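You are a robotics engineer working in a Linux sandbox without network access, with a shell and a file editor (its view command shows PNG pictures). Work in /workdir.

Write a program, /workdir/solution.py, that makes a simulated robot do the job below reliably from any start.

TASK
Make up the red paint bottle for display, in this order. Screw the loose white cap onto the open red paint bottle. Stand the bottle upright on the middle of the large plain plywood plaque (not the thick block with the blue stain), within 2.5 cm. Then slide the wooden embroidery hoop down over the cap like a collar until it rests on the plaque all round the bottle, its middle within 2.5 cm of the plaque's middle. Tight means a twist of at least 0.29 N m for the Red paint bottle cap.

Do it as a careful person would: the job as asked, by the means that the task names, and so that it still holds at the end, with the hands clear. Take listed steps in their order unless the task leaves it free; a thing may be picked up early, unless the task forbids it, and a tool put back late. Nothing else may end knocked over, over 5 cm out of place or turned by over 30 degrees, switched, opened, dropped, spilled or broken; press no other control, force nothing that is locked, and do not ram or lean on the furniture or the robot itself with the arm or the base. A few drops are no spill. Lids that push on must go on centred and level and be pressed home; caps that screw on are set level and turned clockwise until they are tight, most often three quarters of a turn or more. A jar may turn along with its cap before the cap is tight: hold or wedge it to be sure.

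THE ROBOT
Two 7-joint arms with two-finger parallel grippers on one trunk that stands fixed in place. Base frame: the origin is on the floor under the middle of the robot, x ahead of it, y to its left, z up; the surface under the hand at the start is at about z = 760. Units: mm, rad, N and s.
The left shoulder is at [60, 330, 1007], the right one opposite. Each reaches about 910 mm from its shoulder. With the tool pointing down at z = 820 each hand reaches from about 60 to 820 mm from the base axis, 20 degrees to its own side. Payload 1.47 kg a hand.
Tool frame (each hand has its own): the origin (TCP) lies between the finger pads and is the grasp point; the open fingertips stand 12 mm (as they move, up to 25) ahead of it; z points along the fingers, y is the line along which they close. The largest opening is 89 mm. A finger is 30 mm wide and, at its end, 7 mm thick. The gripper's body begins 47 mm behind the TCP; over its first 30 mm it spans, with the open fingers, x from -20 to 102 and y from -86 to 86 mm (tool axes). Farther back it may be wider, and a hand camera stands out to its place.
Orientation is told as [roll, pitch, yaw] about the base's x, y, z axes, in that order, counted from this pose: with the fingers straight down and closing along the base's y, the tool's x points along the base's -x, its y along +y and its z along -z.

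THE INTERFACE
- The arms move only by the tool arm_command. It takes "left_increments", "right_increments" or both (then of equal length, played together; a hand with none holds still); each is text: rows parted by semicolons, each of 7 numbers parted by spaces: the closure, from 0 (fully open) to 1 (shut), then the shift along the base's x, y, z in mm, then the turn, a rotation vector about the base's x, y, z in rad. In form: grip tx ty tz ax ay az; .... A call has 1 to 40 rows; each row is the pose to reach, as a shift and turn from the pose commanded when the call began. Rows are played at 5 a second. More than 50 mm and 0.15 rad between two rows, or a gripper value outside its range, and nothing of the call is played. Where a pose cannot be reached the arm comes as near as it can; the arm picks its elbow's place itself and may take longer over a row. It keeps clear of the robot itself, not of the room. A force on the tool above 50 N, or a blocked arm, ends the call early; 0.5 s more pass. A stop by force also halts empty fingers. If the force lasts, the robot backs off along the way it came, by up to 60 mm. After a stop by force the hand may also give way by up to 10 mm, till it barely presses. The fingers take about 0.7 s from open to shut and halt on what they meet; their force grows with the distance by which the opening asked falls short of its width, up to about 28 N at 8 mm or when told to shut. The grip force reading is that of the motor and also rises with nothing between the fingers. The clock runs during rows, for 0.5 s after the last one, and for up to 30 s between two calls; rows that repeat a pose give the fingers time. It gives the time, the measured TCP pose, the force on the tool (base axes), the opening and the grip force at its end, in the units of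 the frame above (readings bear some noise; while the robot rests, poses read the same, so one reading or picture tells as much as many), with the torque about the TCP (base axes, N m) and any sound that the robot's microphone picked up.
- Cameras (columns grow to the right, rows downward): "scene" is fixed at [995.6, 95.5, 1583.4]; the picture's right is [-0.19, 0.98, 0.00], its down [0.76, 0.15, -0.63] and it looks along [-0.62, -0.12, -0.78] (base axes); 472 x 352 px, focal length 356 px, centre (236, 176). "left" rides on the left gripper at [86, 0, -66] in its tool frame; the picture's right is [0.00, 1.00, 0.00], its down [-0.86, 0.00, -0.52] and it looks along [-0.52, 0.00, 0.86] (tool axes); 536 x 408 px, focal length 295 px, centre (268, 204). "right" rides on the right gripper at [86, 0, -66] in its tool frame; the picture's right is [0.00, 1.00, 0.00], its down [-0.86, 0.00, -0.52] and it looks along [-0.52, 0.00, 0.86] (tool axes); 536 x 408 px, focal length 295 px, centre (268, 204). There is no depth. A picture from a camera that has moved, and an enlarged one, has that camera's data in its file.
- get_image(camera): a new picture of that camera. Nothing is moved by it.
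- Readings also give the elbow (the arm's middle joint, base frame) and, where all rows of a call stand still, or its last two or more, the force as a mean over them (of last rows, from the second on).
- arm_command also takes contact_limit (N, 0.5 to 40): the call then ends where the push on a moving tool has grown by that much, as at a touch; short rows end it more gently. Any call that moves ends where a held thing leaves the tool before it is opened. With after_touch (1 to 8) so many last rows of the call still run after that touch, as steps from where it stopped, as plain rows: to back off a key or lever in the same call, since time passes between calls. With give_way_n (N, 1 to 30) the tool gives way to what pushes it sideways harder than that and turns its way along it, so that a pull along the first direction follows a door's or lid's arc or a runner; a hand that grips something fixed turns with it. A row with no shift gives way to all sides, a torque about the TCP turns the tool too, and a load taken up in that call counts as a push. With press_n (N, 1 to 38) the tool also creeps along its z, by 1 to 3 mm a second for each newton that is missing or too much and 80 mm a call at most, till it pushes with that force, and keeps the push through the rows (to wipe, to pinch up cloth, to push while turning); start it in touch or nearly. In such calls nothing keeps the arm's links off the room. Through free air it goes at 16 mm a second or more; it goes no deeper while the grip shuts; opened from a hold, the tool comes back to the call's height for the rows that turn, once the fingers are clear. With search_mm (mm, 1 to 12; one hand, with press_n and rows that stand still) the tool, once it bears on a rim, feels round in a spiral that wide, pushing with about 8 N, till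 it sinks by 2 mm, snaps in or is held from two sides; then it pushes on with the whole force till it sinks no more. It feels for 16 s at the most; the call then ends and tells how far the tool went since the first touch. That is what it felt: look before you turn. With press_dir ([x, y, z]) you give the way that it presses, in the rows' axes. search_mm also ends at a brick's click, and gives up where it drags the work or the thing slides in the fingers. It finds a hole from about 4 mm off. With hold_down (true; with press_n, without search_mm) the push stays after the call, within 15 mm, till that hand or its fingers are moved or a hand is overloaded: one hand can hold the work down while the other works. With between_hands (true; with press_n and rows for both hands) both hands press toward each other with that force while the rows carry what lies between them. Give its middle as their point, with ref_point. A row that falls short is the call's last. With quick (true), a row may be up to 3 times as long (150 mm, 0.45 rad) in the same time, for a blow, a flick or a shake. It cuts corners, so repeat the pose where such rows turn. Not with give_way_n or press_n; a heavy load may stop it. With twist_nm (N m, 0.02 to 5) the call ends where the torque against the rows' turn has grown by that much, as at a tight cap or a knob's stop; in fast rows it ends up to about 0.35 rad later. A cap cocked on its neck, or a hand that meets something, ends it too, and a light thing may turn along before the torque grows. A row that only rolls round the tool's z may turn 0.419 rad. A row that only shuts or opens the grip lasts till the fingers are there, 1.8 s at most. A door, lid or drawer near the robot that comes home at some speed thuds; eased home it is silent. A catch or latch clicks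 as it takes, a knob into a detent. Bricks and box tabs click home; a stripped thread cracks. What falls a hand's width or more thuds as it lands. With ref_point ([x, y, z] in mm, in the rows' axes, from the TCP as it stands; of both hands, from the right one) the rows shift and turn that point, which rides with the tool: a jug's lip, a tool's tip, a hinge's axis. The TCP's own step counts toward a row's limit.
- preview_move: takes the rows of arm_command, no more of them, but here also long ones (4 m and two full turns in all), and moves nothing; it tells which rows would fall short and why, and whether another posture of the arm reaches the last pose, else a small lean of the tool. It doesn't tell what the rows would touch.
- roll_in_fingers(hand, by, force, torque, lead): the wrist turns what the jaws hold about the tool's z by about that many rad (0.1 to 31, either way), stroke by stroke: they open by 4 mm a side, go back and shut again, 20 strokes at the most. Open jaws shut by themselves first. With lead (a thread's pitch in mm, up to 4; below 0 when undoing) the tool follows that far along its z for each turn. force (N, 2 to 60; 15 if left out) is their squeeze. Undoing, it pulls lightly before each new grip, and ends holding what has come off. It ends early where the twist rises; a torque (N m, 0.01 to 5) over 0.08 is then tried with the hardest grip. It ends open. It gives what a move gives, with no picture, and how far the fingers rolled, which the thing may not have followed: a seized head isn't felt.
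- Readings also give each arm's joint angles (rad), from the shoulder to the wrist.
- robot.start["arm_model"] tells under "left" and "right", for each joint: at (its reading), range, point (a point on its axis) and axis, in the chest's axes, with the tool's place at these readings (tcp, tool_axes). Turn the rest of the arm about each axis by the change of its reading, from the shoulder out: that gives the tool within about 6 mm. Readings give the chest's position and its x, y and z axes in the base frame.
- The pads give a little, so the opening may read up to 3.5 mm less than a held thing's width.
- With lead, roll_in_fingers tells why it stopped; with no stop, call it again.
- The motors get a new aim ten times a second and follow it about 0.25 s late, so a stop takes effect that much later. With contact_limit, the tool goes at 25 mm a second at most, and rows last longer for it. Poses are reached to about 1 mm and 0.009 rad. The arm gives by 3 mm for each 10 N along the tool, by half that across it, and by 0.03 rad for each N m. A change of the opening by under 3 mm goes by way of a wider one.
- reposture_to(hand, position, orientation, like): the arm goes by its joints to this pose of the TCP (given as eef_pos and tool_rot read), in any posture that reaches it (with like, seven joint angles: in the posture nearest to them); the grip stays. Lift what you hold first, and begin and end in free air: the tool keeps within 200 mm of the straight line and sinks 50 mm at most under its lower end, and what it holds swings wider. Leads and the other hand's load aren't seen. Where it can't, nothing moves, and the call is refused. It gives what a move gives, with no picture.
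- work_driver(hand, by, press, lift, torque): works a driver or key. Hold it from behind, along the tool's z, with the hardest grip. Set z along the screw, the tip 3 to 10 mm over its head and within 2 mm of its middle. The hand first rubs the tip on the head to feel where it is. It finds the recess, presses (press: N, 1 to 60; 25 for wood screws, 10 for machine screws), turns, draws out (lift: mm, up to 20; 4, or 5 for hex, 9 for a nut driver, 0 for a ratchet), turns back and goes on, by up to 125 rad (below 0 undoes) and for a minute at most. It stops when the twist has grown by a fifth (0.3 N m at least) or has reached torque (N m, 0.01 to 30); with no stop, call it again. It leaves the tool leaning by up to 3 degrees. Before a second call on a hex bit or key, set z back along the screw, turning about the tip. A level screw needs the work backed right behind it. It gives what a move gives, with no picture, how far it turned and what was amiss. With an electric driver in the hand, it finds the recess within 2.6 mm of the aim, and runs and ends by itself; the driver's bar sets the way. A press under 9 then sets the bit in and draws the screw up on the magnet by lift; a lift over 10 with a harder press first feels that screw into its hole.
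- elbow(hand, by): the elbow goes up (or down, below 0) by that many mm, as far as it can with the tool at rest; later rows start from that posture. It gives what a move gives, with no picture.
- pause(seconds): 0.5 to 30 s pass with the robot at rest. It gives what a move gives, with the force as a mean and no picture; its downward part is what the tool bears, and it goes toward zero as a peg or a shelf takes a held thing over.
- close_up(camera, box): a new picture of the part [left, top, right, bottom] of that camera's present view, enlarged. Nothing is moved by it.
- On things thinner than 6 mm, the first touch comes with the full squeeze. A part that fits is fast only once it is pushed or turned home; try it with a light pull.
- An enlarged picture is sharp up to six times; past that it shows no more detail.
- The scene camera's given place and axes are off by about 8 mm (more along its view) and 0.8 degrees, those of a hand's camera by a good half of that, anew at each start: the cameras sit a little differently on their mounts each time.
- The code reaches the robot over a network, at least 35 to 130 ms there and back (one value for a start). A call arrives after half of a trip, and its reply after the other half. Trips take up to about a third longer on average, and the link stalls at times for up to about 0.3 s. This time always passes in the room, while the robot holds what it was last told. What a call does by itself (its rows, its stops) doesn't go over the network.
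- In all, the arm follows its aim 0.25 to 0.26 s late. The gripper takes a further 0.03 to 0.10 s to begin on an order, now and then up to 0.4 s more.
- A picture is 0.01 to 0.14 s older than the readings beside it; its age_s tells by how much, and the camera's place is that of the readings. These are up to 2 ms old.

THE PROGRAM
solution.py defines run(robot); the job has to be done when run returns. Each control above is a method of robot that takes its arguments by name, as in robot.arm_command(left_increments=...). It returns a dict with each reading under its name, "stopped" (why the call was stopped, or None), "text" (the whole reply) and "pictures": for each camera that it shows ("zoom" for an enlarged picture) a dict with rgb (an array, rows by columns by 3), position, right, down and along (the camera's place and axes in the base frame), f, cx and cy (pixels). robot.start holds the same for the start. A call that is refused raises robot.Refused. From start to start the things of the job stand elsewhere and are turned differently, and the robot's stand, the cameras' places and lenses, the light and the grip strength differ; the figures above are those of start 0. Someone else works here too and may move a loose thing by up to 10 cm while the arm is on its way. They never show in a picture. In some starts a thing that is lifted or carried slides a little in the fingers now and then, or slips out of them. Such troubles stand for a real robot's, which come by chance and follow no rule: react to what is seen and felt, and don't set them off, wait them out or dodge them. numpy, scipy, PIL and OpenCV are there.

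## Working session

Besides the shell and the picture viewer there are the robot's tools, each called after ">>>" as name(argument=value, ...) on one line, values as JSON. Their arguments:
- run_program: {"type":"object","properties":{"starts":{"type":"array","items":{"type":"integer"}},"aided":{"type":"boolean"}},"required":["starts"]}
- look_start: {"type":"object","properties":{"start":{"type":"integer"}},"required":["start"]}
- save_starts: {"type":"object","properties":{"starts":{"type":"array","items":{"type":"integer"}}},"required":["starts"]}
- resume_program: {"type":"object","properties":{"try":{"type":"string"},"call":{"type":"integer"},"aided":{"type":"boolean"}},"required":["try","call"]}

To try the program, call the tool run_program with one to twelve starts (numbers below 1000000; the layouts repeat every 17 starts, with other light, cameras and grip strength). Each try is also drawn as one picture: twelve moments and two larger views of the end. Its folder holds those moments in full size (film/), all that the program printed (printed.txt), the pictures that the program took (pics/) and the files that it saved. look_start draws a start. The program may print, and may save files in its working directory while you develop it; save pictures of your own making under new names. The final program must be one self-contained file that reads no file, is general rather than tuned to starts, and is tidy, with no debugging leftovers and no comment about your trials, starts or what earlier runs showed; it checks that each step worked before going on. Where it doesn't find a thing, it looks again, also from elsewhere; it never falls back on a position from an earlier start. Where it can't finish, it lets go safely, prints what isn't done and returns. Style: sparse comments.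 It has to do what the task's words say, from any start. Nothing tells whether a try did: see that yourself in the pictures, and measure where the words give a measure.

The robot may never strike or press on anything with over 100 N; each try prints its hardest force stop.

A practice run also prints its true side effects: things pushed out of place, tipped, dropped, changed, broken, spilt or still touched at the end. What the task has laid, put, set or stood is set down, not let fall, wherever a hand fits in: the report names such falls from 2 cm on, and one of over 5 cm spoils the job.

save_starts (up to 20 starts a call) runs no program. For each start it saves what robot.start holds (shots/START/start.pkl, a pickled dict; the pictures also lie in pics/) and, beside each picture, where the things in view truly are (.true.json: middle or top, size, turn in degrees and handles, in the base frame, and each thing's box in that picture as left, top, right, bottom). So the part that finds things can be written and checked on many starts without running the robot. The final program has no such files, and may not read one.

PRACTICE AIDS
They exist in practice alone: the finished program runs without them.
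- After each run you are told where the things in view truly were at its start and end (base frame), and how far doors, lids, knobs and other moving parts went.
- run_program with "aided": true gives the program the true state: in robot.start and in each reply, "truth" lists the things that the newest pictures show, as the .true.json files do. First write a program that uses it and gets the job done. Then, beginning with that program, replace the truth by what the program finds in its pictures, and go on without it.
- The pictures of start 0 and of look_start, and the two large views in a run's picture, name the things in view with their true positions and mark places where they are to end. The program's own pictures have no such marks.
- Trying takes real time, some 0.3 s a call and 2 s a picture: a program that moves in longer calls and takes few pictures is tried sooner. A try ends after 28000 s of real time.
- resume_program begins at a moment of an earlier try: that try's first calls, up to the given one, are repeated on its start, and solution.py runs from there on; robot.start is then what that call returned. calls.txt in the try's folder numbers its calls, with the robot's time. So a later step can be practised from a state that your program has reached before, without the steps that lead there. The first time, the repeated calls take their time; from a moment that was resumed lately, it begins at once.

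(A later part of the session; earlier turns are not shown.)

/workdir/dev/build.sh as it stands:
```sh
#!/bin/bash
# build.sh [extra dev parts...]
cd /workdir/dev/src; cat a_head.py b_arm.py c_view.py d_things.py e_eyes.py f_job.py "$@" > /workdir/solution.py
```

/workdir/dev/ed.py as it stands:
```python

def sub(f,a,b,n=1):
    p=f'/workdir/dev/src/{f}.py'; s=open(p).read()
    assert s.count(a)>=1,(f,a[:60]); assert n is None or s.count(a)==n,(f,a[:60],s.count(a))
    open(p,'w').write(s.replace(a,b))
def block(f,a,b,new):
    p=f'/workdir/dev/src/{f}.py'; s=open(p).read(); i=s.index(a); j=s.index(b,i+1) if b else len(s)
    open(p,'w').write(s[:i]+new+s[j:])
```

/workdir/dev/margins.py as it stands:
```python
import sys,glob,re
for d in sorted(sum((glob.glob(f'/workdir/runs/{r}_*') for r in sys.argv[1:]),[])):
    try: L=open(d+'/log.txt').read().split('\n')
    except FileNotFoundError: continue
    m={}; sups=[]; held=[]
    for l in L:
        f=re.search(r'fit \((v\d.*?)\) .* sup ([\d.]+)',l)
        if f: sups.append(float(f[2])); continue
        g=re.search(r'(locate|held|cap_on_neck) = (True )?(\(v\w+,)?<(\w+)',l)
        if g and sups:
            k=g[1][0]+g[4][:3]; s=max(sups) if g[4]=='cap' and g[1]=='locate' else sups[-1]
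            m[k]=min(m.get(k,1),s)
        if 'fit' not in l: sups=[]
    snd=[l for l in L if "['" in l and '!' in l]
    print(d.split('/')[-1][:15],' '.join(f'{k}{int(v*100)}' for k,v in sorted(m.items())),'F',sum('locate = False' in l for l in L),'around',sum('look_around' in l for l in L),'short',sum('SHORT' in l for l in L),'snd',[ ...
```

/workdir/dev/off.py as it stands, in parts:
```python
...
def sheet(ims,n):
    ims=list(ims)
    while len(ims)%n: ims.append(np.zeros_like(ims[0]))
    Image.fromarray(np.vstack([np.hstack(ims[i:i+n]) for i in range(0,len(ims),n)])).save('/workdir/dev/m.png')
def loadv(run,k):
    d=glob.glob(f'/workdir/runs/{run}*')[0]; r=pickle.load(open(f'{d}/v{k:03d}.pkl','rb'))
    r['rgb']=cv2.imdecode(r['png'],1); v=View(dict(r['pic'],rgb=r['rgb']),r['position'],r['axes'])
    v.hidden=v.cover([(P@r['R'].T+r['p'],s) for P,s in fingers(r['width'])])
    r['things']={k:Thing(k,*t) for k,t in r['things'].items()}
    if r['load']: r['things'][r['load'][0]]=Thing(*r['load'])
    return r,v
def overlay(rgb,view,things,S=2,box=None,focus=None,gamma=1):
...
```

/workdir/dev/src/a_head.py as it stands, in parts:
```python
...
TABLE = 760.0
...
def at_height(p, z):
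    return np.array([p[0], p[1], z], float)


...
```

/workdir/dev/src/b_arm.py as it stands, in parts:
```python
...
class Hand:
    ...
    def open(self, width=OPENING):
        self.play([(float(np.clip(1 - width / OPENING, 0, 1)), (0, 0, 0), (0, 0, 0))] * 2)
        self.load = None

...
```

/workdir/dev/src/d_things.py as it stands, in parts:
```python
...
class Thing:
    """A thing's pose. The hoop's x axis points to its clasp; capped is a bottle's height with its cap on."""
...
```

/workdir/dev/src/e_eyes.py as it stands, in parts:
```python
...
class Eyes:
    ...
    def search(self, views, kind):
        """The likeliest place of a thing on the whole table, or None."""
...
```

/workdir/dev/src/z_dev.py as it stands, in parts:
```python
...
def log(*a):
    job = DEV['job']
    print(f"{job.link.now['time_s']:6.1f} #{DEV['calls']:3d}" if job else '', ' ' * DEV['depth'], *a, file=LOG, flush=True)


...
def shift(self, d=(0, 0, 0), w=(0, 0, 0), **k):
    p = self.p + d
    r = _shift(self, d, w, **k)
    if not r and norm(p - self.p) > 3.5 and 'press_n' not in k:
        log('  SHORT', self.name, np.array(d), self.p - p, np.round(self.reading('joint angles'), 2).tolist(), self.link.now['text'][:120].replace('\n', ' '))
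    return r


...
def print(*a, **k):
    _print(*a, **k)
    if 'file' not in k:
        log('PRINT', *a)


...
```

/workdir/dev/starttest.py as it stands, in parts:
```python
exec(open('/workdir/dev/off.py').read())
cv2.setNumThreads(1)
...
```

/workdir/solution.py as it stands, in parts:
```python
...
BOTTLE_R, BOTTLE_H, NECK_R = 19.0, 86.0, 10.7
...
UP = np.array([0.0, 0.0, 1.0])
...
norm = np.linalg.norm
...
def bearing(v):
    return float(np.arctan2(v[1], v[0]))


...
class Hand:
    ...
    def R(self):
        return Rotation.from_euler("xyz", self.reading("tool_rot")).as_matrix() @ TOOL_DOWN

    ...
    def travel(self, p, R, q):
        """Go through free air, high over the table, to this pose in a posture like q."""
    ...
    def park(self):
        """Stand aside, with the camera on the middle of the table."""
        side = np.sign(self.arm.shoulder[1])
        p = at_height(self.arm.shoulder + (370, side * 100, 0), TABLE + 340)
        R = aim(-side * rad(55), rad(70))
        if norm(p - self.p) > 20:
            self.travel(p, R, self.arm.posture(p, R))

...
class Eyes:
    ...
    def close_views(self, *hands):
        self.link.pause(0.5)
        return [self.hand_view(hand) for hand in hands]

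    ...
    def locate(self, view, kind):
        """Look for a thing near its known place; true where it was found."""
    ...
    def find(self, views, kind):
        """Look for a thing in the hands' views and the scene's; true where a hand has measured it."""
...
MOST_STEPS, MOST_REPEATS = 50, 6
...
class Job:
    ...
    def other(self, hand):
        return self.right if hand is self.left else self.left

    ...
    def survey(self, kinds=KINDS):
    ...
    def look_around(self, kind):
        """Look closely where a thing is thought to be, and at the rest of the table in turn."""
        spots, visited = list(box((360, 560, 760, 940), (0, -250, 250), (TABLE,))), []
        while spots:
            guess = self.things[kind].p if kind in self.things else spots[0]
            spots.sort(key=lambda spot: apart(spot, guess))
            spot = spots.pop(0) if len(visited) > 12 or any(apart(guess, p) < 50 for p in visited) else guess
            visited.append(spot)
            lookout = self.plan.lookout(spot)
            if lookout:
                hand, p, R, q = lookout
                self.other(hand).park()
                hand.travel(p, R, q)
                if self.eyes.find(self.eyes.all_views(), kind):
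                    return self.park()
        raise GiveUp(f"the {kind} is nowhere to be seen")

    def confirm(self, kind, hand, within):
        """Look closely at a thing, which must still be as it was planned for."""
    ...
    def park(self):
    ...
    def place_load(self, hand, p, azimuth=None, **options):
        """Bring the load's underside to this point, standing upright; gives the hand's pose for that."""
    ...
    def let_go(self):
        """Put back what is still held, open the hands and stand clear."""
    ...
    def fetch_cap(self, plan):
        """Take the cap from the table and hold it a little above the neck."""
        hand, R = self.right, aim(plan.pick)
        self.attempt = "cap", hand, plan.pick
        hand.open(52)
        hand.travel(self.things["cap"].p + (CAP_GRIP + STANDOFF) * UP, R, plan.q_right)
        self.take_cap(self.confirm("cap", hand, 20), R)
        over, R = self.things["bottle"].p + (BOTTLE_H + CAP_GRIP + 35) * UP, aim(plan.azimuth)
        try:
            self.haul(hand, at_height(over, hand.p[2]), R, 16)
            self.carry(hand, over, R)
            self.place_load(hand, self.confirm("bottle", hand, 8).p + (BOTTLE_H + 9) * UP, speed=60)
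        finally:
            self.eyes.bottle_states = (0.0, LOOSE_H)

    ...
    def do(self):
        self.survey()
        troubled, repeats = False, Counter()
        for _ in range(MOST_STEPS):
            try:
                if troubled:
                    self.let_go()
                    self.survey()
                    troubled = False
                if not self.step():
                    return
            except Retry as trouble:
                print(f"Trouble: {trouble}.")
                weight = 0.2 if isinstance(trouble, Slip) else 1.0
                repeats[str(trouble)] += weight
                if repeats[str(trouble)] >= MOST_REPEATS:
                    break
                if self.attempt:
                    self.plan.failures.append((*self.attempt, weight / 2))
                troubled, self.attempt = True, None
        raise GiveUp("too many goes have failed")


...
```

View /workdir/dev/m.png

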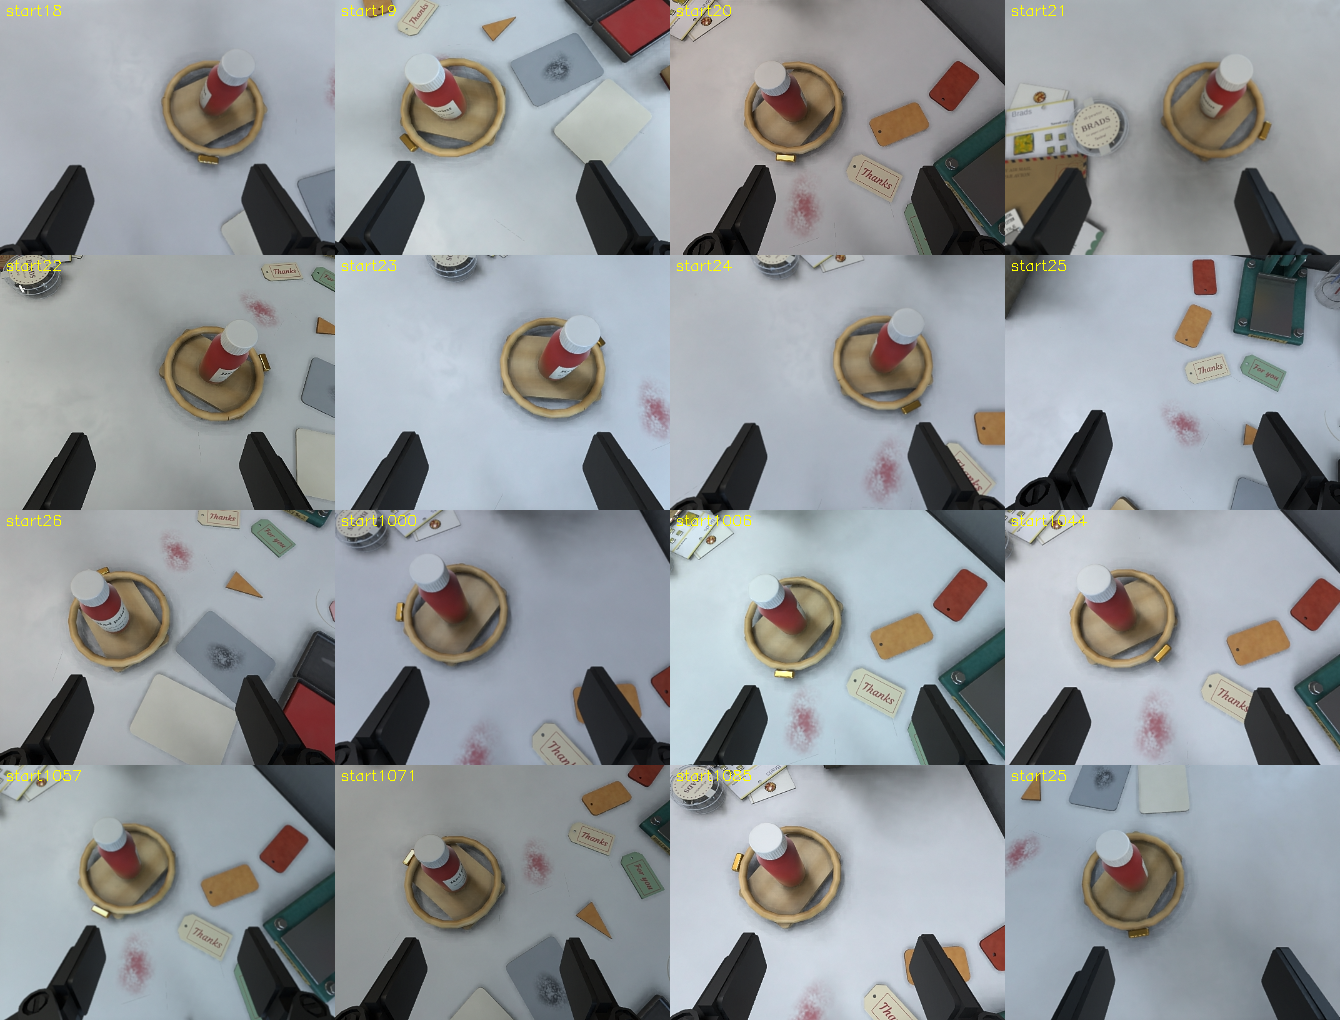

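```bash
cd /workdir; grep -B1 SHORT runs/022_start{18,20,22}/log.txt runs/028_start10{00,57}/log.txt | sed 's/runs.//; s/.log.txt//; s/time_s.*//' | grep -v "^--" | cut -c1-170 | head -50; python - <<'E'
import glob,re
for d in sorted(glob.glob('/workdir/runs/02[28]_*')):
    if '022_start25' in d: continue
    L=open(d+'/log.txt').read().split('\n'); ctx=''
    for i,l in enumerate(L):
        if re.search(r'confirm|survey|put_down|follow_pl|look_ar',l): ctx=l[12:].strip()[:24]
        if 'locate' in l and '<bottle' in l:
            f=re.search(r'sup ([\d.]+)',L[i-1])
            if f and float(f[1])<.7: print(d[-9:],ctx,f[1],'True' in l,end=' ; ')
E
```

```text
022_start18-  44.0 # 25    take_cap <cap [ 569.6 -199.   767. ] tilt0 yaw0> M
022_start18:  47.8 # 26       SHORT right [  -1.6    4.2 -106.9] [-3.5 -0.8  2. ] [0.25, 0.38, 0.0, 2.02, -0.0, 0.74, 1.12] 
022_start18:  49.4 # 27       SHORT right [  3.5   0.8 -24. ] [ 4.2  0.9 -1.3] [0.25, 0.46, 0.0, 1.99, 0.0, 0.69, 1.13] 
022_start18- 150.4 # 76   cap_on_neck = <cap [ 484.9 -154.7  842.6] tilt1 yaw-0> 
022_start18: 160.8 # 81     SHORT left [  0.    0.  118.8] [-3.1 -3.5 -1. ] [0.78, 0.32, -0.37, 2.15, 1.83, 1.22, -2.43] 
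022_start18- 160.8 # 81   pick bottle Move(0.72 left tilt45 [0. 0. 6.] -49->-64)
022_start18: 163.3 # 83      SHORT left [ 0.   0.  61.1] [ 3.3  1.6 -1.1] [0.79, 0.2, -0.37, 2.13, 1.75, 1.16, -2.29] 
022_start18- 190.7 #106      ! arm_command left stopped in row 7 (left hand): the force on the tool changed by as much as w [ 708.8 -107.6  816.8] [0.2 0.  0.3] []
022_start18: 197.3 #111      SHORT left [-26.4  54.   60.1] [ 0.9  3.2 -1.1] [-0.41, 0.91, 1.03, 1.75, -0.5, 0.28, -0.5] 
022_start18- 244.6 #147     locate = True (v25r,<hoop [619.5 200.6 764.9] tilt0 yaw-80>)
022_start18: 246.1 #148      SHORT right [-10.3  52.7 -60.8] [ 3.5 -0.6 -0.6] [0.32, 0.88, 0.37, 1.42, 0.71, 0.76, -1.78] 
022_start18- 265.8 #167   pick hoop Move(2.25 right tilt45 [-12.1  59.6  21.5] 104->68)
022_start18: 273.2 #170      SHORT right [ -1.    1.8 -69.6] [ 1.   3.9 -1.4] [0.23, 0.72, 0.35, 1.5, 0.72, 0.89, -1.79] 
022_start18- 317.0 #209   check_placing = None ([-2.8 -1.7 -1.4],{'bottle', 'hoop'})
022_start18: 318.3 #210    SHORT right [ 0.  0. 58.] [ 0.4 -0.8 -3.5] [-0.23, 0.22, 0.3, 2.03, 0.98, 0.8, -1.81] 
022_start20-  37.5 # 26   hold_bottle -1.31 [ 0.8  0.5 -0.3  2.4  2.3  1.3 -2.8]
022_start20:  40.0 # 28      SHORT left [ 0.   0.  52.1] [ 1.3 -1.4  3.8] [0.29, 0.02, 0.08, 2.22, 1.0, 0.93, -1.92] 
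022_start20- 201.3 #128      ! arm_command right stopped in row 6 (right hand): the force on the tool changed by as much as  [739.2   2.3 818.3] [-0.6 -0.4  1.2] []
022_start20: 207.7 #133      SHORT right [-55.1  24.5  59.9] [0.8 1.6 3.1] [0.86, 0.66, -0.18, 1.47, -0.85, 0.85, 1.69] 
022_start20- 221.5 #142     locate = True (v24r,<hoop [314.7 156.7 764.9] tilt0 yaw-60>)
022_start20: 222.8 #143      SHORT right [-48.3  38.3 -60.8] [0.9 3.4 0.4] [0.55, 0.76, 0.28, 1.54, 0.66, 1.1, -2.1] 
022_start20- 234.0 #155   pick hoop Move(2.22 right tilt45 [-12.1 -59.6  21.5] 123->56)
022_start20: 240.9 #158      SHORT right [  0.   -0.1 -69.4] [-4.5 -0.3  1.4] [0.36, 0.24, 0.24, 2.14, 0.92, 1.0, -2.17] 
022_start20- 241.9 #160     locate = True (v28r,<hoop [273.3 102.1 764.9] tilt0 yaw-60>)
022_start20: 243.3 #161      SHORT right [-31.9  50.4 -61.6] [ 3.1 -0.4 -2.3] [0.45, 0.4, 0.31, 2.13, 1.02, 0.79, -2.24] 
022_start20- 276.8 #189      ! arm_command right stopped in row 9 (right hand): the force on the tool changed by as much as  [790.  -38.8 799.3] [ 0.   0.3 -0.1] []
022_start20: 283.1 #194      SHORT right [-34.3 -49.5  60. ] [ 4.4 -2.3 -0.7] [0.17, 0.63, 0.06, 1.6, 1.06, 0.55, -1.6] 
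022_start22- 205.3 #127  let_go
022_start22: 212.6 #132     SHORT left [ 0.   0.  69.9] [-4.1  1.4  1.9] [-0.47, 0.07, 0.09, 2.12, 0.74, 1.36, -2.24] 
022_start22- 215.2 #137   pick hoop Move(2.19 left tilt45 [-12.1  59.6  21.5] 96->20)
022_start22: 226.2 #140      SHORT left [  0.5   0.  -70.1] [-1.5  1.  -3.3] [0.69, 0.62, -0.18, 1.54, -0.52, 1.5, 2.36] 
022_start22- 244.6 #156   place_load left [713.9  60.3 884.5]
022_start22: 246.9 #157      SHORT left [ 2.8  2.4 99.7] [0.4 3.1 1.8] [0.67, 0.59, -0.11, 1.53, -0.84, 1.08, 1.87] 
022_start22- 270.7 #179   check_placing = None ([-1.1 -1.4 -0.4],{'hoop', 'bottle'})
022_start22: 272.1 #180    SHORT left [ 0.  0. 66.] [-2.7  2.6  0.8] [0.8, 0.52, -0.08, 1.61, -1.02, 0.81, 1.78] 
028_start1000- 180.1 #109   cap_on_neck = <cap [461.1 -60.1 842.3] tilt1 yaw0> 
028_start1000: 190.1 #114     SHORT left [  0.    0.  117.6] [ 0.3  3.6 -2. ] [0.76, -0.03, -0.41, 2.57, 1.97, 1.06, -2.59] 
028_start1000- 230.1 #146   pick hoop Move(1.96 right tilt45 [-12.1 -59.6  21.5] 124->74)
028_start1000: 234.8 #149      SHORT right [ 0.   0.  61.7] [-1.2  0.2  3.7] [0.87, 0.39, -0.16, 1.6, -0.81, 0.99, 1.59] 
028_start1057-  41.5 # 31       ! arm_command left stopped in row 4 (left hand): the force on the tool changed by as much as w [460.4 -36.2 805.5] [-1.1  0.3  1. ] []
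028_start1057:  47.8 # 36       SHORT left [ 3.  59.9 60.2] [1.6 1.5 3.1] [0.23, 0.08, 0.11, 2.3, 1.09, 0.85, -2.08] 
028_start1057-  72.6 # 58    take_cap <cap [ 371.  -150.3  767. ] tilt0 yaw0> M
028_start1057:  76.1 # 59       SHORT right [   0.6   -6.2 -109.3] [-3.5  1.1 -3.2] [0.54, -0.06, -0.01, 2.65, 0.0, 0.56, 1.13] 
2_start21 confirm bottle left 10 0.67 True ; 2_start21 confirm bottle right 8 0.68 True ; 2_start22 confirm bottle right 8 0.68 True ; 2_start23 confirm bottle right 8 0.68 True ; start1000 confirm bottle right 8 0.65 True ; start1006 survey 0.00 False ; start1044 survey 0.00 False ; start1044 survey 0.00 False ; start1057 survey 0.00 False ; start1057 survey 0.00 False ; start1057 confirm bottle left 10 0.67 True ; start1071 confirm bottle right 8 0.64 True ; start1085 survey 0.00 False ; start1085 survey 0.00 False ; start1085 confirm bottle left 10 0.69 True ; 8_start25 confirm bottle right 8 0.67 True ; 
```

```bash
cd /workdir; grep -A3 "confirm bottle right 8\|confirm bottle left 10" runs/028_start{1071,1057}/log.txt | grep "locate" | cut -c1-120; cat > dev/t.py <<'E'
exec(open('/workdir/dev/off.py').read())
import re
ims=[]
for run,key in (('028_start1071','confirm bottle right 8'),('028_start1000','confirm bottle right 8'),('028_start1057','confirm bottle left 10')):
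    s=open(f'/workdir/runs/{run}/log.txt').read(); m=re.search(r'locate = True \(v(\d+)\w,<bottle \[(.*?)\]',s[s.index(key):])
    r,v=loadv(run,int(m[1])); b=Thing('bottle',at_height([float(x) for x in m[2].split()],TABLE))
    rgb=r['rgb'].copy(); rgb[v.hidden>0,2]=200
    ims.append(overlay(rgb,v,[b],3,box=420))
sheet(ims,3)
E
python dev/t.py
```

```text
runs/028_start1071/log.txt-  37.4 # 24     locate = True (v8l,<bottle [ 388.1 -155.7  802. ] tilt0 yaw0>)
runs/028_start1071/log.txt-  70.2 # 47     locate = True (v11r,<bottle [ 387.8 -153.8  802. ] tilt0 yaw0>)
runs/028_start1071/log.txt- 170.2 # 97     locate = True (v19l,<bottle+ [ 387.7 -155.7  802. ] tilt0 yaw0>)
runs/028_start1057/log.txt-  32.7 # 25      locate = True (v8l,<bottle [312.4 -48.4 802. ] tilt0 yaw0>)
runs/028_start1057/log.txt-  56.7 # 46     locate = True (v11l,<bottle [460.6 -41.6 802. ] tilt0 yaw23>)
runs/028_start1057/log.txt-  88.8 # 70     locate = True (v14r,<bottle [460.3 -40.3 802. ] tilt0 yaw23>)
```

View /workdir/dev/m.png

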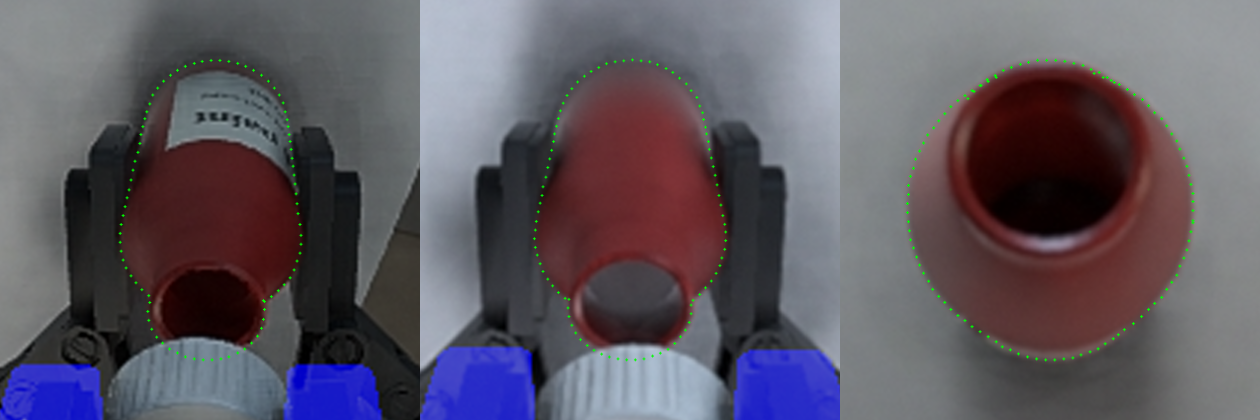

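```bash
cd /workdir; python - <<'E'
import sys; sys.path.insert(0,'dev')
from ed import *
sub('f_job','''            self.place_load(hand, self.confirm("bottle", hand, 8).p + (BOTTLE_H + 9) * UP, speed=60)
''','''            self.eyes.locate(self.eyes.close_views(hand)[0], "bottle")
            self.place_load(hand, self.things["bottle"].p + (BOTTLE_H + 9) * UP, speed=60)
''')
sub('z_dev','''    if not r and norm(p - self.p) > 3.5''','''    if k.get('hold') == 3:
        log('  TWIST', self.link.now['right_ft_torque'][2], self.link.now['left_ft_torque'][2], round(float(np.degrees(bearing(self.R[:, 0]))), 1), self.link.now['right_grasp_force'])
    if not r and norm(p - self.p) > 5.5''')
E
dev/build.sh z_dev.py; python -c "import ast;ast.parse(open('solution.py').read())"
```

```text
(no output)
```

>>> run_program(starts=[27,28,29,30,32,33,35,36])

```text
start 27: the program ran to its end; ended at 256 s after 159 calls; force stops 0; side effects: none; picture: runs/029_start27/film.png
truly, at the start (base frame, mm): red paint bottle middle [402.0, -31.0, 803.0], turned -44.0 degrees; plywood plaque middle [778.0, 112.0, 764.0], turned 63.0 degrees; embroidery hoop middle [483.0, 261.0, 765.0], turned 151.0 degrees; Red paint bottle cap middle [570.0, -100.0, 767.0], turned -90.0 degrees
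truly, at the end (base frame, mm): red paint bottle middle [778.0, 113.0, 812.0], turned 15.0 degrees; plywood plaque middle [778.0, 112.0, 764.0], turned 63.0 degrees; embroidery hoop middle [771.0, 108.0, 774.0], turned 93.0 degrees; rubber stamp middle [690.0, -335.0, 774.0], turned -104.0 degrees; plywood tag middle [700.0, -460.0, 762.0], turned -109.0 degrees
truly, parts that move: right chest buckle turns from 170 (shut) to 0 (open) degrees: 22 at the start, 22 to 22 on the way, 22 at the end
The bottle is capped, stands on the plaque and wears the hoop.

start 28: the program ran to its end; ended at 265 s after 160 calls; force stops 0; side effects: none; picture: runs/029_start28/film.png
truly, at the start (base frame, mm): red paint bottle middle [464.0, -23.0, 803.0], turned -13.0 degrees; plywood plaque middle [721.0, 14.0, 764.0], turned 1.0 degrees; embroidery hoop middle [409.0, 143.0, 765.0], turned 90.0 degrees; Red paint bottle cap middle [420.0, -100.0, 767.0], turned -90.0 degrees; cream mount board middle [550.0, -200.0, 761.0], turned -81.0 degrees; rubber stamp middle [540.0, -335.0, 774.0], turned -104.0 degrees; grey mount board middle [645.0, -200.0, 761.0], turned -97.0 degrees; ink pad middle [670.0, -335.0, 768.0], turned -90.0 degrees; leather offcut middle [751.0, -171.0, 761.0], turned -70.0 degrees; brad middle [633.0, 269.0, 768.0], turned -72.0 degrees; brad middle [650.0, 249.0, 768.0], turned 75.0 degrees; brad tin lid middle [656.0, 272.0, 777.0], turned -138.0 degrees; brad middle [664.0, 249.0, 768.0], turned -69.0 degrees; round brad tin middle [656.0, 272.0, 769.0], turned -138.0 degrees
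truly, at the end (base frame, mm): red paint bottle middle [721.0, 17.0, 812.0], turned 26.0 degrees; plywood plaque middle [722.0, 14.0, 764.0], turned 1.0 degrees; embroidery hoop middle [719.0, 17.0, 774.0], turned 14.0 degrees; rubber stamp middle [540.0, -335.0, 774.0], turned -104.0 degrees; plywood tag middle [550.0, -460.0, 762.0], turned -109.0 degrees; small plywood blank middle [660.0, -454.0, 778.0], turned -65.0 degrees; small plywood blank middle [662.0, -452.0, 770.0], turned -57.0 degrees; flower brad card middle [650.0, 520.0, 764.0], turned -90.0 degrees; ink pad middle [670.0, -335.0, 768.0], turned -90.0 degrees; metal letter card middle [697.0, 422.0, 774.0], turned -131.0 degrees; brad tin lid middle [656.0, 272.0, 777.0], turned -138.0 degrees; cream mount board middle [550.0, -200.0, 761.0], turned -81.0 degrees; striped brad card middle [683.0, 480.0, 766.0], turned 127.0 degrees; keepsake brad card middle [698.0, 415.0, 768.0], turned 80.0 degrees; airmail envelope pack middle [698.0, 365.0, 768.0], turned -156.0 degrees; round brad tin middle [656.0, 272.0, 769.0], turned -138.0 degrees
truly, parts that move: press lever turns from 0 (shut) to 95 (open) degrees: -0 at the start, -0 to -0 on the way, -0 at the end; right chest handle turns from -50 (shut) to 78 (open) degrees: 70 at the start, 70 to 70 on the way, 70 at the end; right chest buckle turns from 170 (shut) to 0 (open) degrees: 22 at the start, 22 to 22 on the way, 22 at the end
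The bottle is capped, stands on the plaque and wears the hoop.

start 29: the program ran to its end; ended at 253 s after 164 calls; force stops 0; side effects: none; picture: runs/029_start29/film.png
truly, at the start (base frame, mm): red paint bottle middle [591.0, 35.0, 803.0], turned -75.0 degrees; plywood plaque middle [719.0, 89.0, 764.0], turned -52.0 degrees; embroidery hoop middle [596.0, 308.0, 765.0], turned -86.0 degrees; Red paint bottle cap middle [620.0, -200.0, 767.0], turned -90.0 degrees
truly, at the end (base frame, mm): red paint bottle middle [720.0, 89.0, 812.0], turned -67.0 degrees; plywood plaque middle [719.0, 89.0, 764.0], turned -52.0 degrees; embroidery hoop middle [722.0, 90.0, 774.0], turned -90.0 degrees; rubber stamp middle [740.0, -435.0, 774.0], turned -104.0 degrees
The bottle is capped, stands on the plaque and wears the hoop.

start 30: the program ran to its end; ended at 283 s after 184 calls; force stops 0; side effects: none; picture: runs/029_start30/film.png
truly, at the start (base frame, mm): red paint bottle middle [551.0, 46.0, 803.0], turned -49.0 degrees; plywood plaque middle [752.0, -6.0, 764.0], turned 114.0 degrees; embroidery hoop middle [528.0, 196.0, 765.0], turned -88.0 degrees; Red paint bottle cap middle [520.0, -200.0, 767.0], turned -90.0 degrees
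truly, at the end (base frame, mm): red paint bottle middle [751.0, -6.0, 812.0], turned -32.0 degrees; plywood plaque middle [752.0, -6.0, 764.0], turned 114.0 degrees; embroidery hoop middle [754.0, -1.0, 774.0], turned -27.0 degrees; rubber stamp middle [640.0, -435.0, 774.0], turned -104.0 degrees; plywood tag middle [650.0, -560.0, 762.0], turned -109.0 degrees; cream mount board middle [650.0, -300.0, 761.0], turned -81.0 degrees; charm organiser right clip middle [705.0, 541.0, 788.0], turned to -0.0 degrees (shut 0.0, open 100.0)
truly, parts that move: charm organiser right clip turns from 0 (shut) to 100 (open) degrees: -0 at the start, -0 to -0 on the way, -0 at the end; right chest buckle turns from 170 (shut) to 0 (open) degrees: 22 at the start, 22 to 22 on the way, 22 at the end; right chest handle turns from -50 (shut) to 78 (open) degrees: 70 at the start, 70 to 70 on the way, 70 at the end
Trouble: the hoop slipped out of the fingers.
The bottle is capped, stands on the plaque and wears the hoop.

start 32: the program ran to its end; ended at 290 s after 188 calls; force stops 0; side effects: none; picture: runs/029_start32/film.png
truly, at the start (base frame, mm): red paint bottle middle [415.0, 49.0, 803.0], turned -170.0 degrees; plywood plaque middle [754.0, 60.0, 764.0], turned 20.0 degrees; embroidery hoop middle [442.0, 253.0, 765.0], turned -107.0 degrees; Red paint bottle cap middle [570.0, -100.0, 767.0], turned -90.0 degrees
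truly, at the end (base frame, mm): red paint bottle middle [754.0, 60.0, 812.0], turned 153.0 degrees; plywood plaque middle [754.0, 60.0, 764.0], turned 20.0 degrees; embroidery hoop middle [758.0, 60.0, 774.0], turned -95.0 degrees; rubber stamp middle [690.0, -335.0, 774.0], turned -104.0 degrees; plywood tag middle [700.0, -460.0, 762.0], turned -109.0 degrees
truly, parts that move: right chest handle turns from -50 (shut) to 78 (open) degrees: 70 at the start, 70 to 70 on the way, 70 at the end
Trouble: the hoop slipped out of the fingers.
The bottle is capped, stands on the plaque and wears the hoop.

start 33: the program ran to its end; ended at 317 s after 200 calls; force stops 0; side effects: none; picture: runs/029_start33/film.png
truly, at the start (base frame, mm): red paint bottle middle [354.0, 66.0, 803.0], turned -61.0 degrees; plywood plaque middle [859.0, 53.0, 764.0], turned 0.0 degrees; embroidery hoop middle [493.0, 309.0, 765.0], turned -58.0 degrees; Red paint bottle cap middle [520.0, -150.0, 767.0], turned -90.0 degrees
truly, at the end (base frame, mm): red paint bottle middle [861.0, 52.0, 812.0], turned -8.0 degrees; plywood plaque middle [859.0, 53.0, 764.0], turned 0.0 degrees; embroidery hoop middle [863.0, 57.0, 774.0], turned -48.0 degrees; rubber stamp middle [640.0, -385.0, 774.0], turned -104.0 degrees; plywood tag middle [650.0, -510.0, 762.0], turned -109.0 degrees; cream mount board middle [650.0, -250.0, 761.0], turned -81.0 degrees; charm organiser right clip middle [705.0, 591.0, 788.0], turned to -0.0 degrees (shut 0.0, open 100.0)
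truly, parts that move: charm organiser right clip turns from 0 (shut) to 100 (open) degrees: -0 at the start, -0 to -0 on the way, -0 at the end; right chest handle turns from -50 (shut) to 78 (open) degrees: 70 at the start, 70 to 70 on the way, 70 at the end; right chest buckle turns from 170 (shut) to 0 (open) degrees: 22 at the start, 22 to 22 on the way, 22 at the end; charm organiser lid turns from 0 (shut) to 165 (open) degrees: -0 at the start, -0 to -0 on the way, -0 at the end
Trouble: the hoop is not where it was.
The bottle is capped, stands on the plaque and wears the hoop.

start 35: the program ran to its end; ended at 254 s after 164 calls; force stops 0; side effects: none; picture: runs/029_start35/film.png
truly, at the start (base frame, mm): red paint bottle middle [485.0, -155.0, 803.0], turned -135.0 degrees; plywood plaque middle [712.0, -116.0, 764.0], turned -176.0 degrees; embroidery hoop middle [610.0, 253.0, 765.0], turned -176.0 degrees; Red paint bottle cap middle [570.0, -200.0, 767.0], turned -90.0 degrees; brad tin lid middle [806.0, 171.0, 777.0], turned -138.0 degrees
truly, at the end (base frame, mm): red paint bottle middle [712.0, -115.0, 812.0], turned -165.0 degrees; plywood plaque middle [711.0, -116.0, 764.0], turned -176.0 degrees; embroidery hoop middle [713.0, -117.0, 774.0], turned -171.0 degrees; rubber stamp middle [690.0, -435.0, 774.0], turned -104.0 degrees
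truly, parts that move: right chest buckle turns from 170 (shut) to 0 (open) degrees: 22 at the start, 22 to 22 on the way, 22 at the end
The bottle is capped, stands on the plaque and wears the hoop.

start 36: the program ran to its end; ended at 257 s after 164 calls; force stops 0; side effects: none; picture: runs/029_start36/film.png
truly, at the start (base frame, mm): red paint bottle middle [440.0, -83.0, 803.0], turned 163.0 degrees; plywood plaque middle [823.0, -105.0, 764.0], turned -136.0 degrees; embroidery hoop middle [610.0, 81.0, 765.0], turned -6.0 degrees; Red paint bottle cap middle [570.0, -150.0, 767.0], turned -90.0 degrees
truly, at the end (base frame, mm): red paint bottle middle [823.0, -104.0, 812.0], turned -141.0 degrees; plywood plaque middle [823.0, -105.0, 764.0], turned -136.0 degrees; embroidery hoop middle [823.0, -102.0, 774.0], turned 10.0 degrees; rubber stamp middle [690.0, -385.0, 774.0], turned -104.0 degrees; plywood tag middle [700.0, -510.0, 762.0], turned -109.0 degrees
The bottle is capped, stands on the plaque and wears the hoop.
```

```bash
cd /workdir; for d in runs/029_*; do echo "$d: $(grep TWIST $d/log.txt | awk '{printf "%s/%s@%s ", $(NF-3),$(NF-2),$(NF-1)}') grip $(grep TWIST $d/log.txt | tail -1 | awk '{print $NF}') $(grep cap_on_neck $d/log.txt | cut -c30-70)"; done; python dev/margins.py 029; awk '/collar/{f=1} f' runs/029_start27/log.txt | grep "held\|place_load\|put_down\|!\|check_pl\|shut" | cut -c1-170
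```

```text
runs/029_start27: 0.37/-0.38@-59.0 0.42/-0.39@-61.4 0.46/-0.41@-63.6 0.48/-0.47@-65.6  grip 27.7 cap [401.6 -31.7 842. ] tilt1 yaw0> 
runs/029_start28: 0.33/-0.32@15.7 0.41/-0.35@13.3 0.43/-0.45@11.3 0.47/-0.44@8.9  grip 27.8 cap [463.4 -23.  843. ] tilt3 yaw0> 
runs/029_start29: 0.34/-0.34@-44.1 0.36/-0.41@-46.1 0.45/-0.44@-48.4 0.47/-0.45@-50.7  grip 23.0 cap [591.2  34.3 841.7] tilt2 yaw0> 
runs/029_start30: 0.32/-0.34@16.2 0.36/-0.37@13.8 0.44/-0.42@11.5 0.49/-0.51@9.3  grip 27.7 cap [551.4  46.3 842.6] tilt2 yaw-0> 
runs/029_start32: 0.34/-0.33@-44.4 0.4/-0.37@-46.5 0.38/-0.38@-48.9 0.42/-0.4@-51.2 0.47/-0.48@-53.4  grip 26.5 cap [414.   50.3 842.2] tilt2 yaw0> 
runs/029_start33: 0.38/-0.35@-44.3 0.38/-0.39@-46.2 0.4/-0.49@-48.6 0.46/-0.47@-50.9  grip 27.9 cap [460.4 -38.3 842.2] tilt2 yaw0> 
runs/029_start35: 0.36/-0.35@-58.9 0.43/-0.38@-60.9 0.41/-0.48@-63.3 0.43/-0.43@-65.7 0.29/-0.33@-68.0 0.41/-0.43@-70.7 0.43/-0.47@-72.8 0.42/-0.48@-75.0 0.41/-0.41@-77.3 0.38/-0.36@-79.6 0.41/-0.4@-82.1 0.41/-0.43@-84.3 0.5/-0.51@-86.5  grip 28.2 cap [ 485.4 -153.9  842.5] tilt1 yaw0> 
runs/029_start36: 0.31/-0.32@-44.4 0.38/-0.36@-46.7 0.4/-0.39@-48.6 0.27/-0.26@-51.1 0.3/-0.28@-54.7 0.47/-0.43@-57.8 0.5/-0.49@-60.0  grip 27.8 cap [440.  -82.6 842.7] tilt3 yaw0> 
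029_start27 ccap97 hbot90 hcap92 hhoo80 lbot71 lcap95 lhoo66 lpla83 F 0 around 0 short 0 snd []
029_start28 ccap77 hbot86 hcap93 hhoo75 lbot60 lcap89 lhoo69 lpla100 F 0 around 0 short 0 snd []
029_start29 ccap89 hbot92 hcap94 hhoo92 lbot69 lcap93 lhoo81 lpla81 F 0 around 0 short 0 snd []
029_start30 ccap94 hbot93 hcap92 hhoo94 lbot65 lcap93 lhoo75 lpla100 F 0 around 0 short 0 snd []
029_start32 ccap93 hbot94 hcap95 hhoo89 lbot79 lcap92 lhoo72 lpla100 F 2 around 0 short 0 snd []
029_start33 ccap92 hbot94 hcap92 hhoo84 lbot66 lcap90 lhoo71 lpla100 F 1 around 0 short 0 snd []
029_start35 ccap97 hbot92 hcap94 hhoo78 lbot72 lcap96 lhoo78 lpla86 F 0 around 0 short 0 snd []
029_start36 ccap93 hbot90 hcap93 hhoo83 lbot76 lcap85 lhoo74 lpla91 F 0 around 0 short 0 snd []
 213.2 #124      ! arm_command left stopped in row 9 (left hand): the force on the tool changed by as much as w [539.  237.8 788.4] [-1.1  0.   0.4] []
 215.4 #126    shut = True (10.00,[538.4 237.4 789.5])
 220.8 #130   held = True <hoop [648.9 184.9 794.1] tilt2 yaw-160>
 220.8 #130   place_load left [647.9 184.1 884.5]
 224.2 #133   held = True <hoop [647.  185.2 889.1] tilt3 yaw-160>
 224.2 #133   place_load left [777.8 112.4 884.5]
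 231.3 #141   held = True <hoop [778.8 112.5 888.4] tilt4 yaw174>
 231.3 #141   place_load left [778.5 111.1 785. ]
 236.4 #144   held = True <hoop [780.9 111.8 788.8] tilt2 yaw174>
 236.4 #144   place_load left [778.5 111.1 778. ]
 237.5 #145   put_down left 803.00
 239.7 #146      ! arm_command left stopped in row 8 (left hand): the force on the tool changed by as much as w [779.   49.2 797.9] [0.1 0.9 1.1] []
 247.7 #153   check_placing = None ([-2.5 -2.1 -1.4],{'hoop', 'bottle'})
```

```bash
cd /workdir; python - <<'E'
import sys; sys.path.insert(0,'dev')
from ed import *
sub('f_job','''        self.survey()
        troubled, repeats = False, Counter()
        for _ in range(MOST_STEPS):
            try:
                if troubled:
                    self.let_go()
                    self.survey()
                    troubled = False
''','''        troubled, repeats = False, Counter()
        for count in range(MOST_STEPS):
            try:
                if troubled:
                    self.let_go()
                if troubled or count == 0:
                    self.survey()
                troubled = False
''')
sub('f_job','''                self.other(hand).park()
                hand.travel(p, R, q)
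                if self.eyes.find(''','''                try:
                    self.other(hand).park()
                    hand.travel(p, R, q)
                except Retry:
                    continue
                if self.eyes.find(''')
E
dev/build.sh; python -c "import ast;ast.parse(open('solution.py').read())"; grep -n "#" solution.py; grep -n "open(\|truth\|pickle\|import" solution.py | grep -v "\.open(" ; wc -l solution.py; tail -42 solution.py; md5sum solution.py
```

```text
9:# Lengths in mm. A thing's place is the middle of its underside.
333:# Colour layers are brightness, redness and woodiness. An edge's sense weighs inside minus outside;
334:# its last number weighs a step of either sign, for white parts, whose shade depends on the light.
785:                score *= 1.35  # only a thing of the job can lie where no other thing was
919:# inside: the thing's middle in the tool's axes. facing: a lying thing's axis from the hand's azimuth.
1117:    # Looking
1169:    # Carrying
1339:    # Capping
1487:    # Making up the display
2:from collections import Counter, namedtuple
4:import cv2
5:import numpy as np
6:from scipy import ndimage
7:from scipy.spatial.transform import Rotation
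292:    def open(self, width=OPENING):
1612 solution.py
            return False
        return True

    def undone(self):
        steps = (("screwing on the cap", self.tight), ("standing the bottle on the plaque", "bottle" in self.placed),
                 ("laying the hoop round it", "hoop" in self.placed))
        return ", ".join(name for name, done in steps if not done) or "the last check"

    def do(self):
        troubled, repeats = False, Counter()
        for count in range(MOST_STEPS):
            try:
                if troubled:
                    self.let_go()
                if troubled or count == 0:
                    self.survey()
                troubled = False
                if not self.step():
                    return
            except Retry as trouble:
                print(f"Trouble: {trouble}.")
                weight = 0.2 if isinstance(trouble, Slip) else 1.0
                repeats[str(trouble)] += weight
                if repeats[str(trouble)] >= MOST_REPEATS:
                    break
                if self.attempt:
                    self.plan.failures.append((*self.attempt, weight / 2))
                troubled, self.attempt = True, None
        raise GiveUp("too many goes have failed")


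def run(robot):
    job = Job(robot)
    try:
        job.do()
        print("The bottle is capped, stands on the plaque and wears the hoop.")
    except Exception as reason:
        print(f"Stopped because {reason}. Not done: {job.undone()}.")
        try:
            job.let_go()
        except Retry as trouble:
            print(f"The hands are not clear: {trouble}.")
8daf3ff36df64dd12f06193a4132d0d6  solution.py
```

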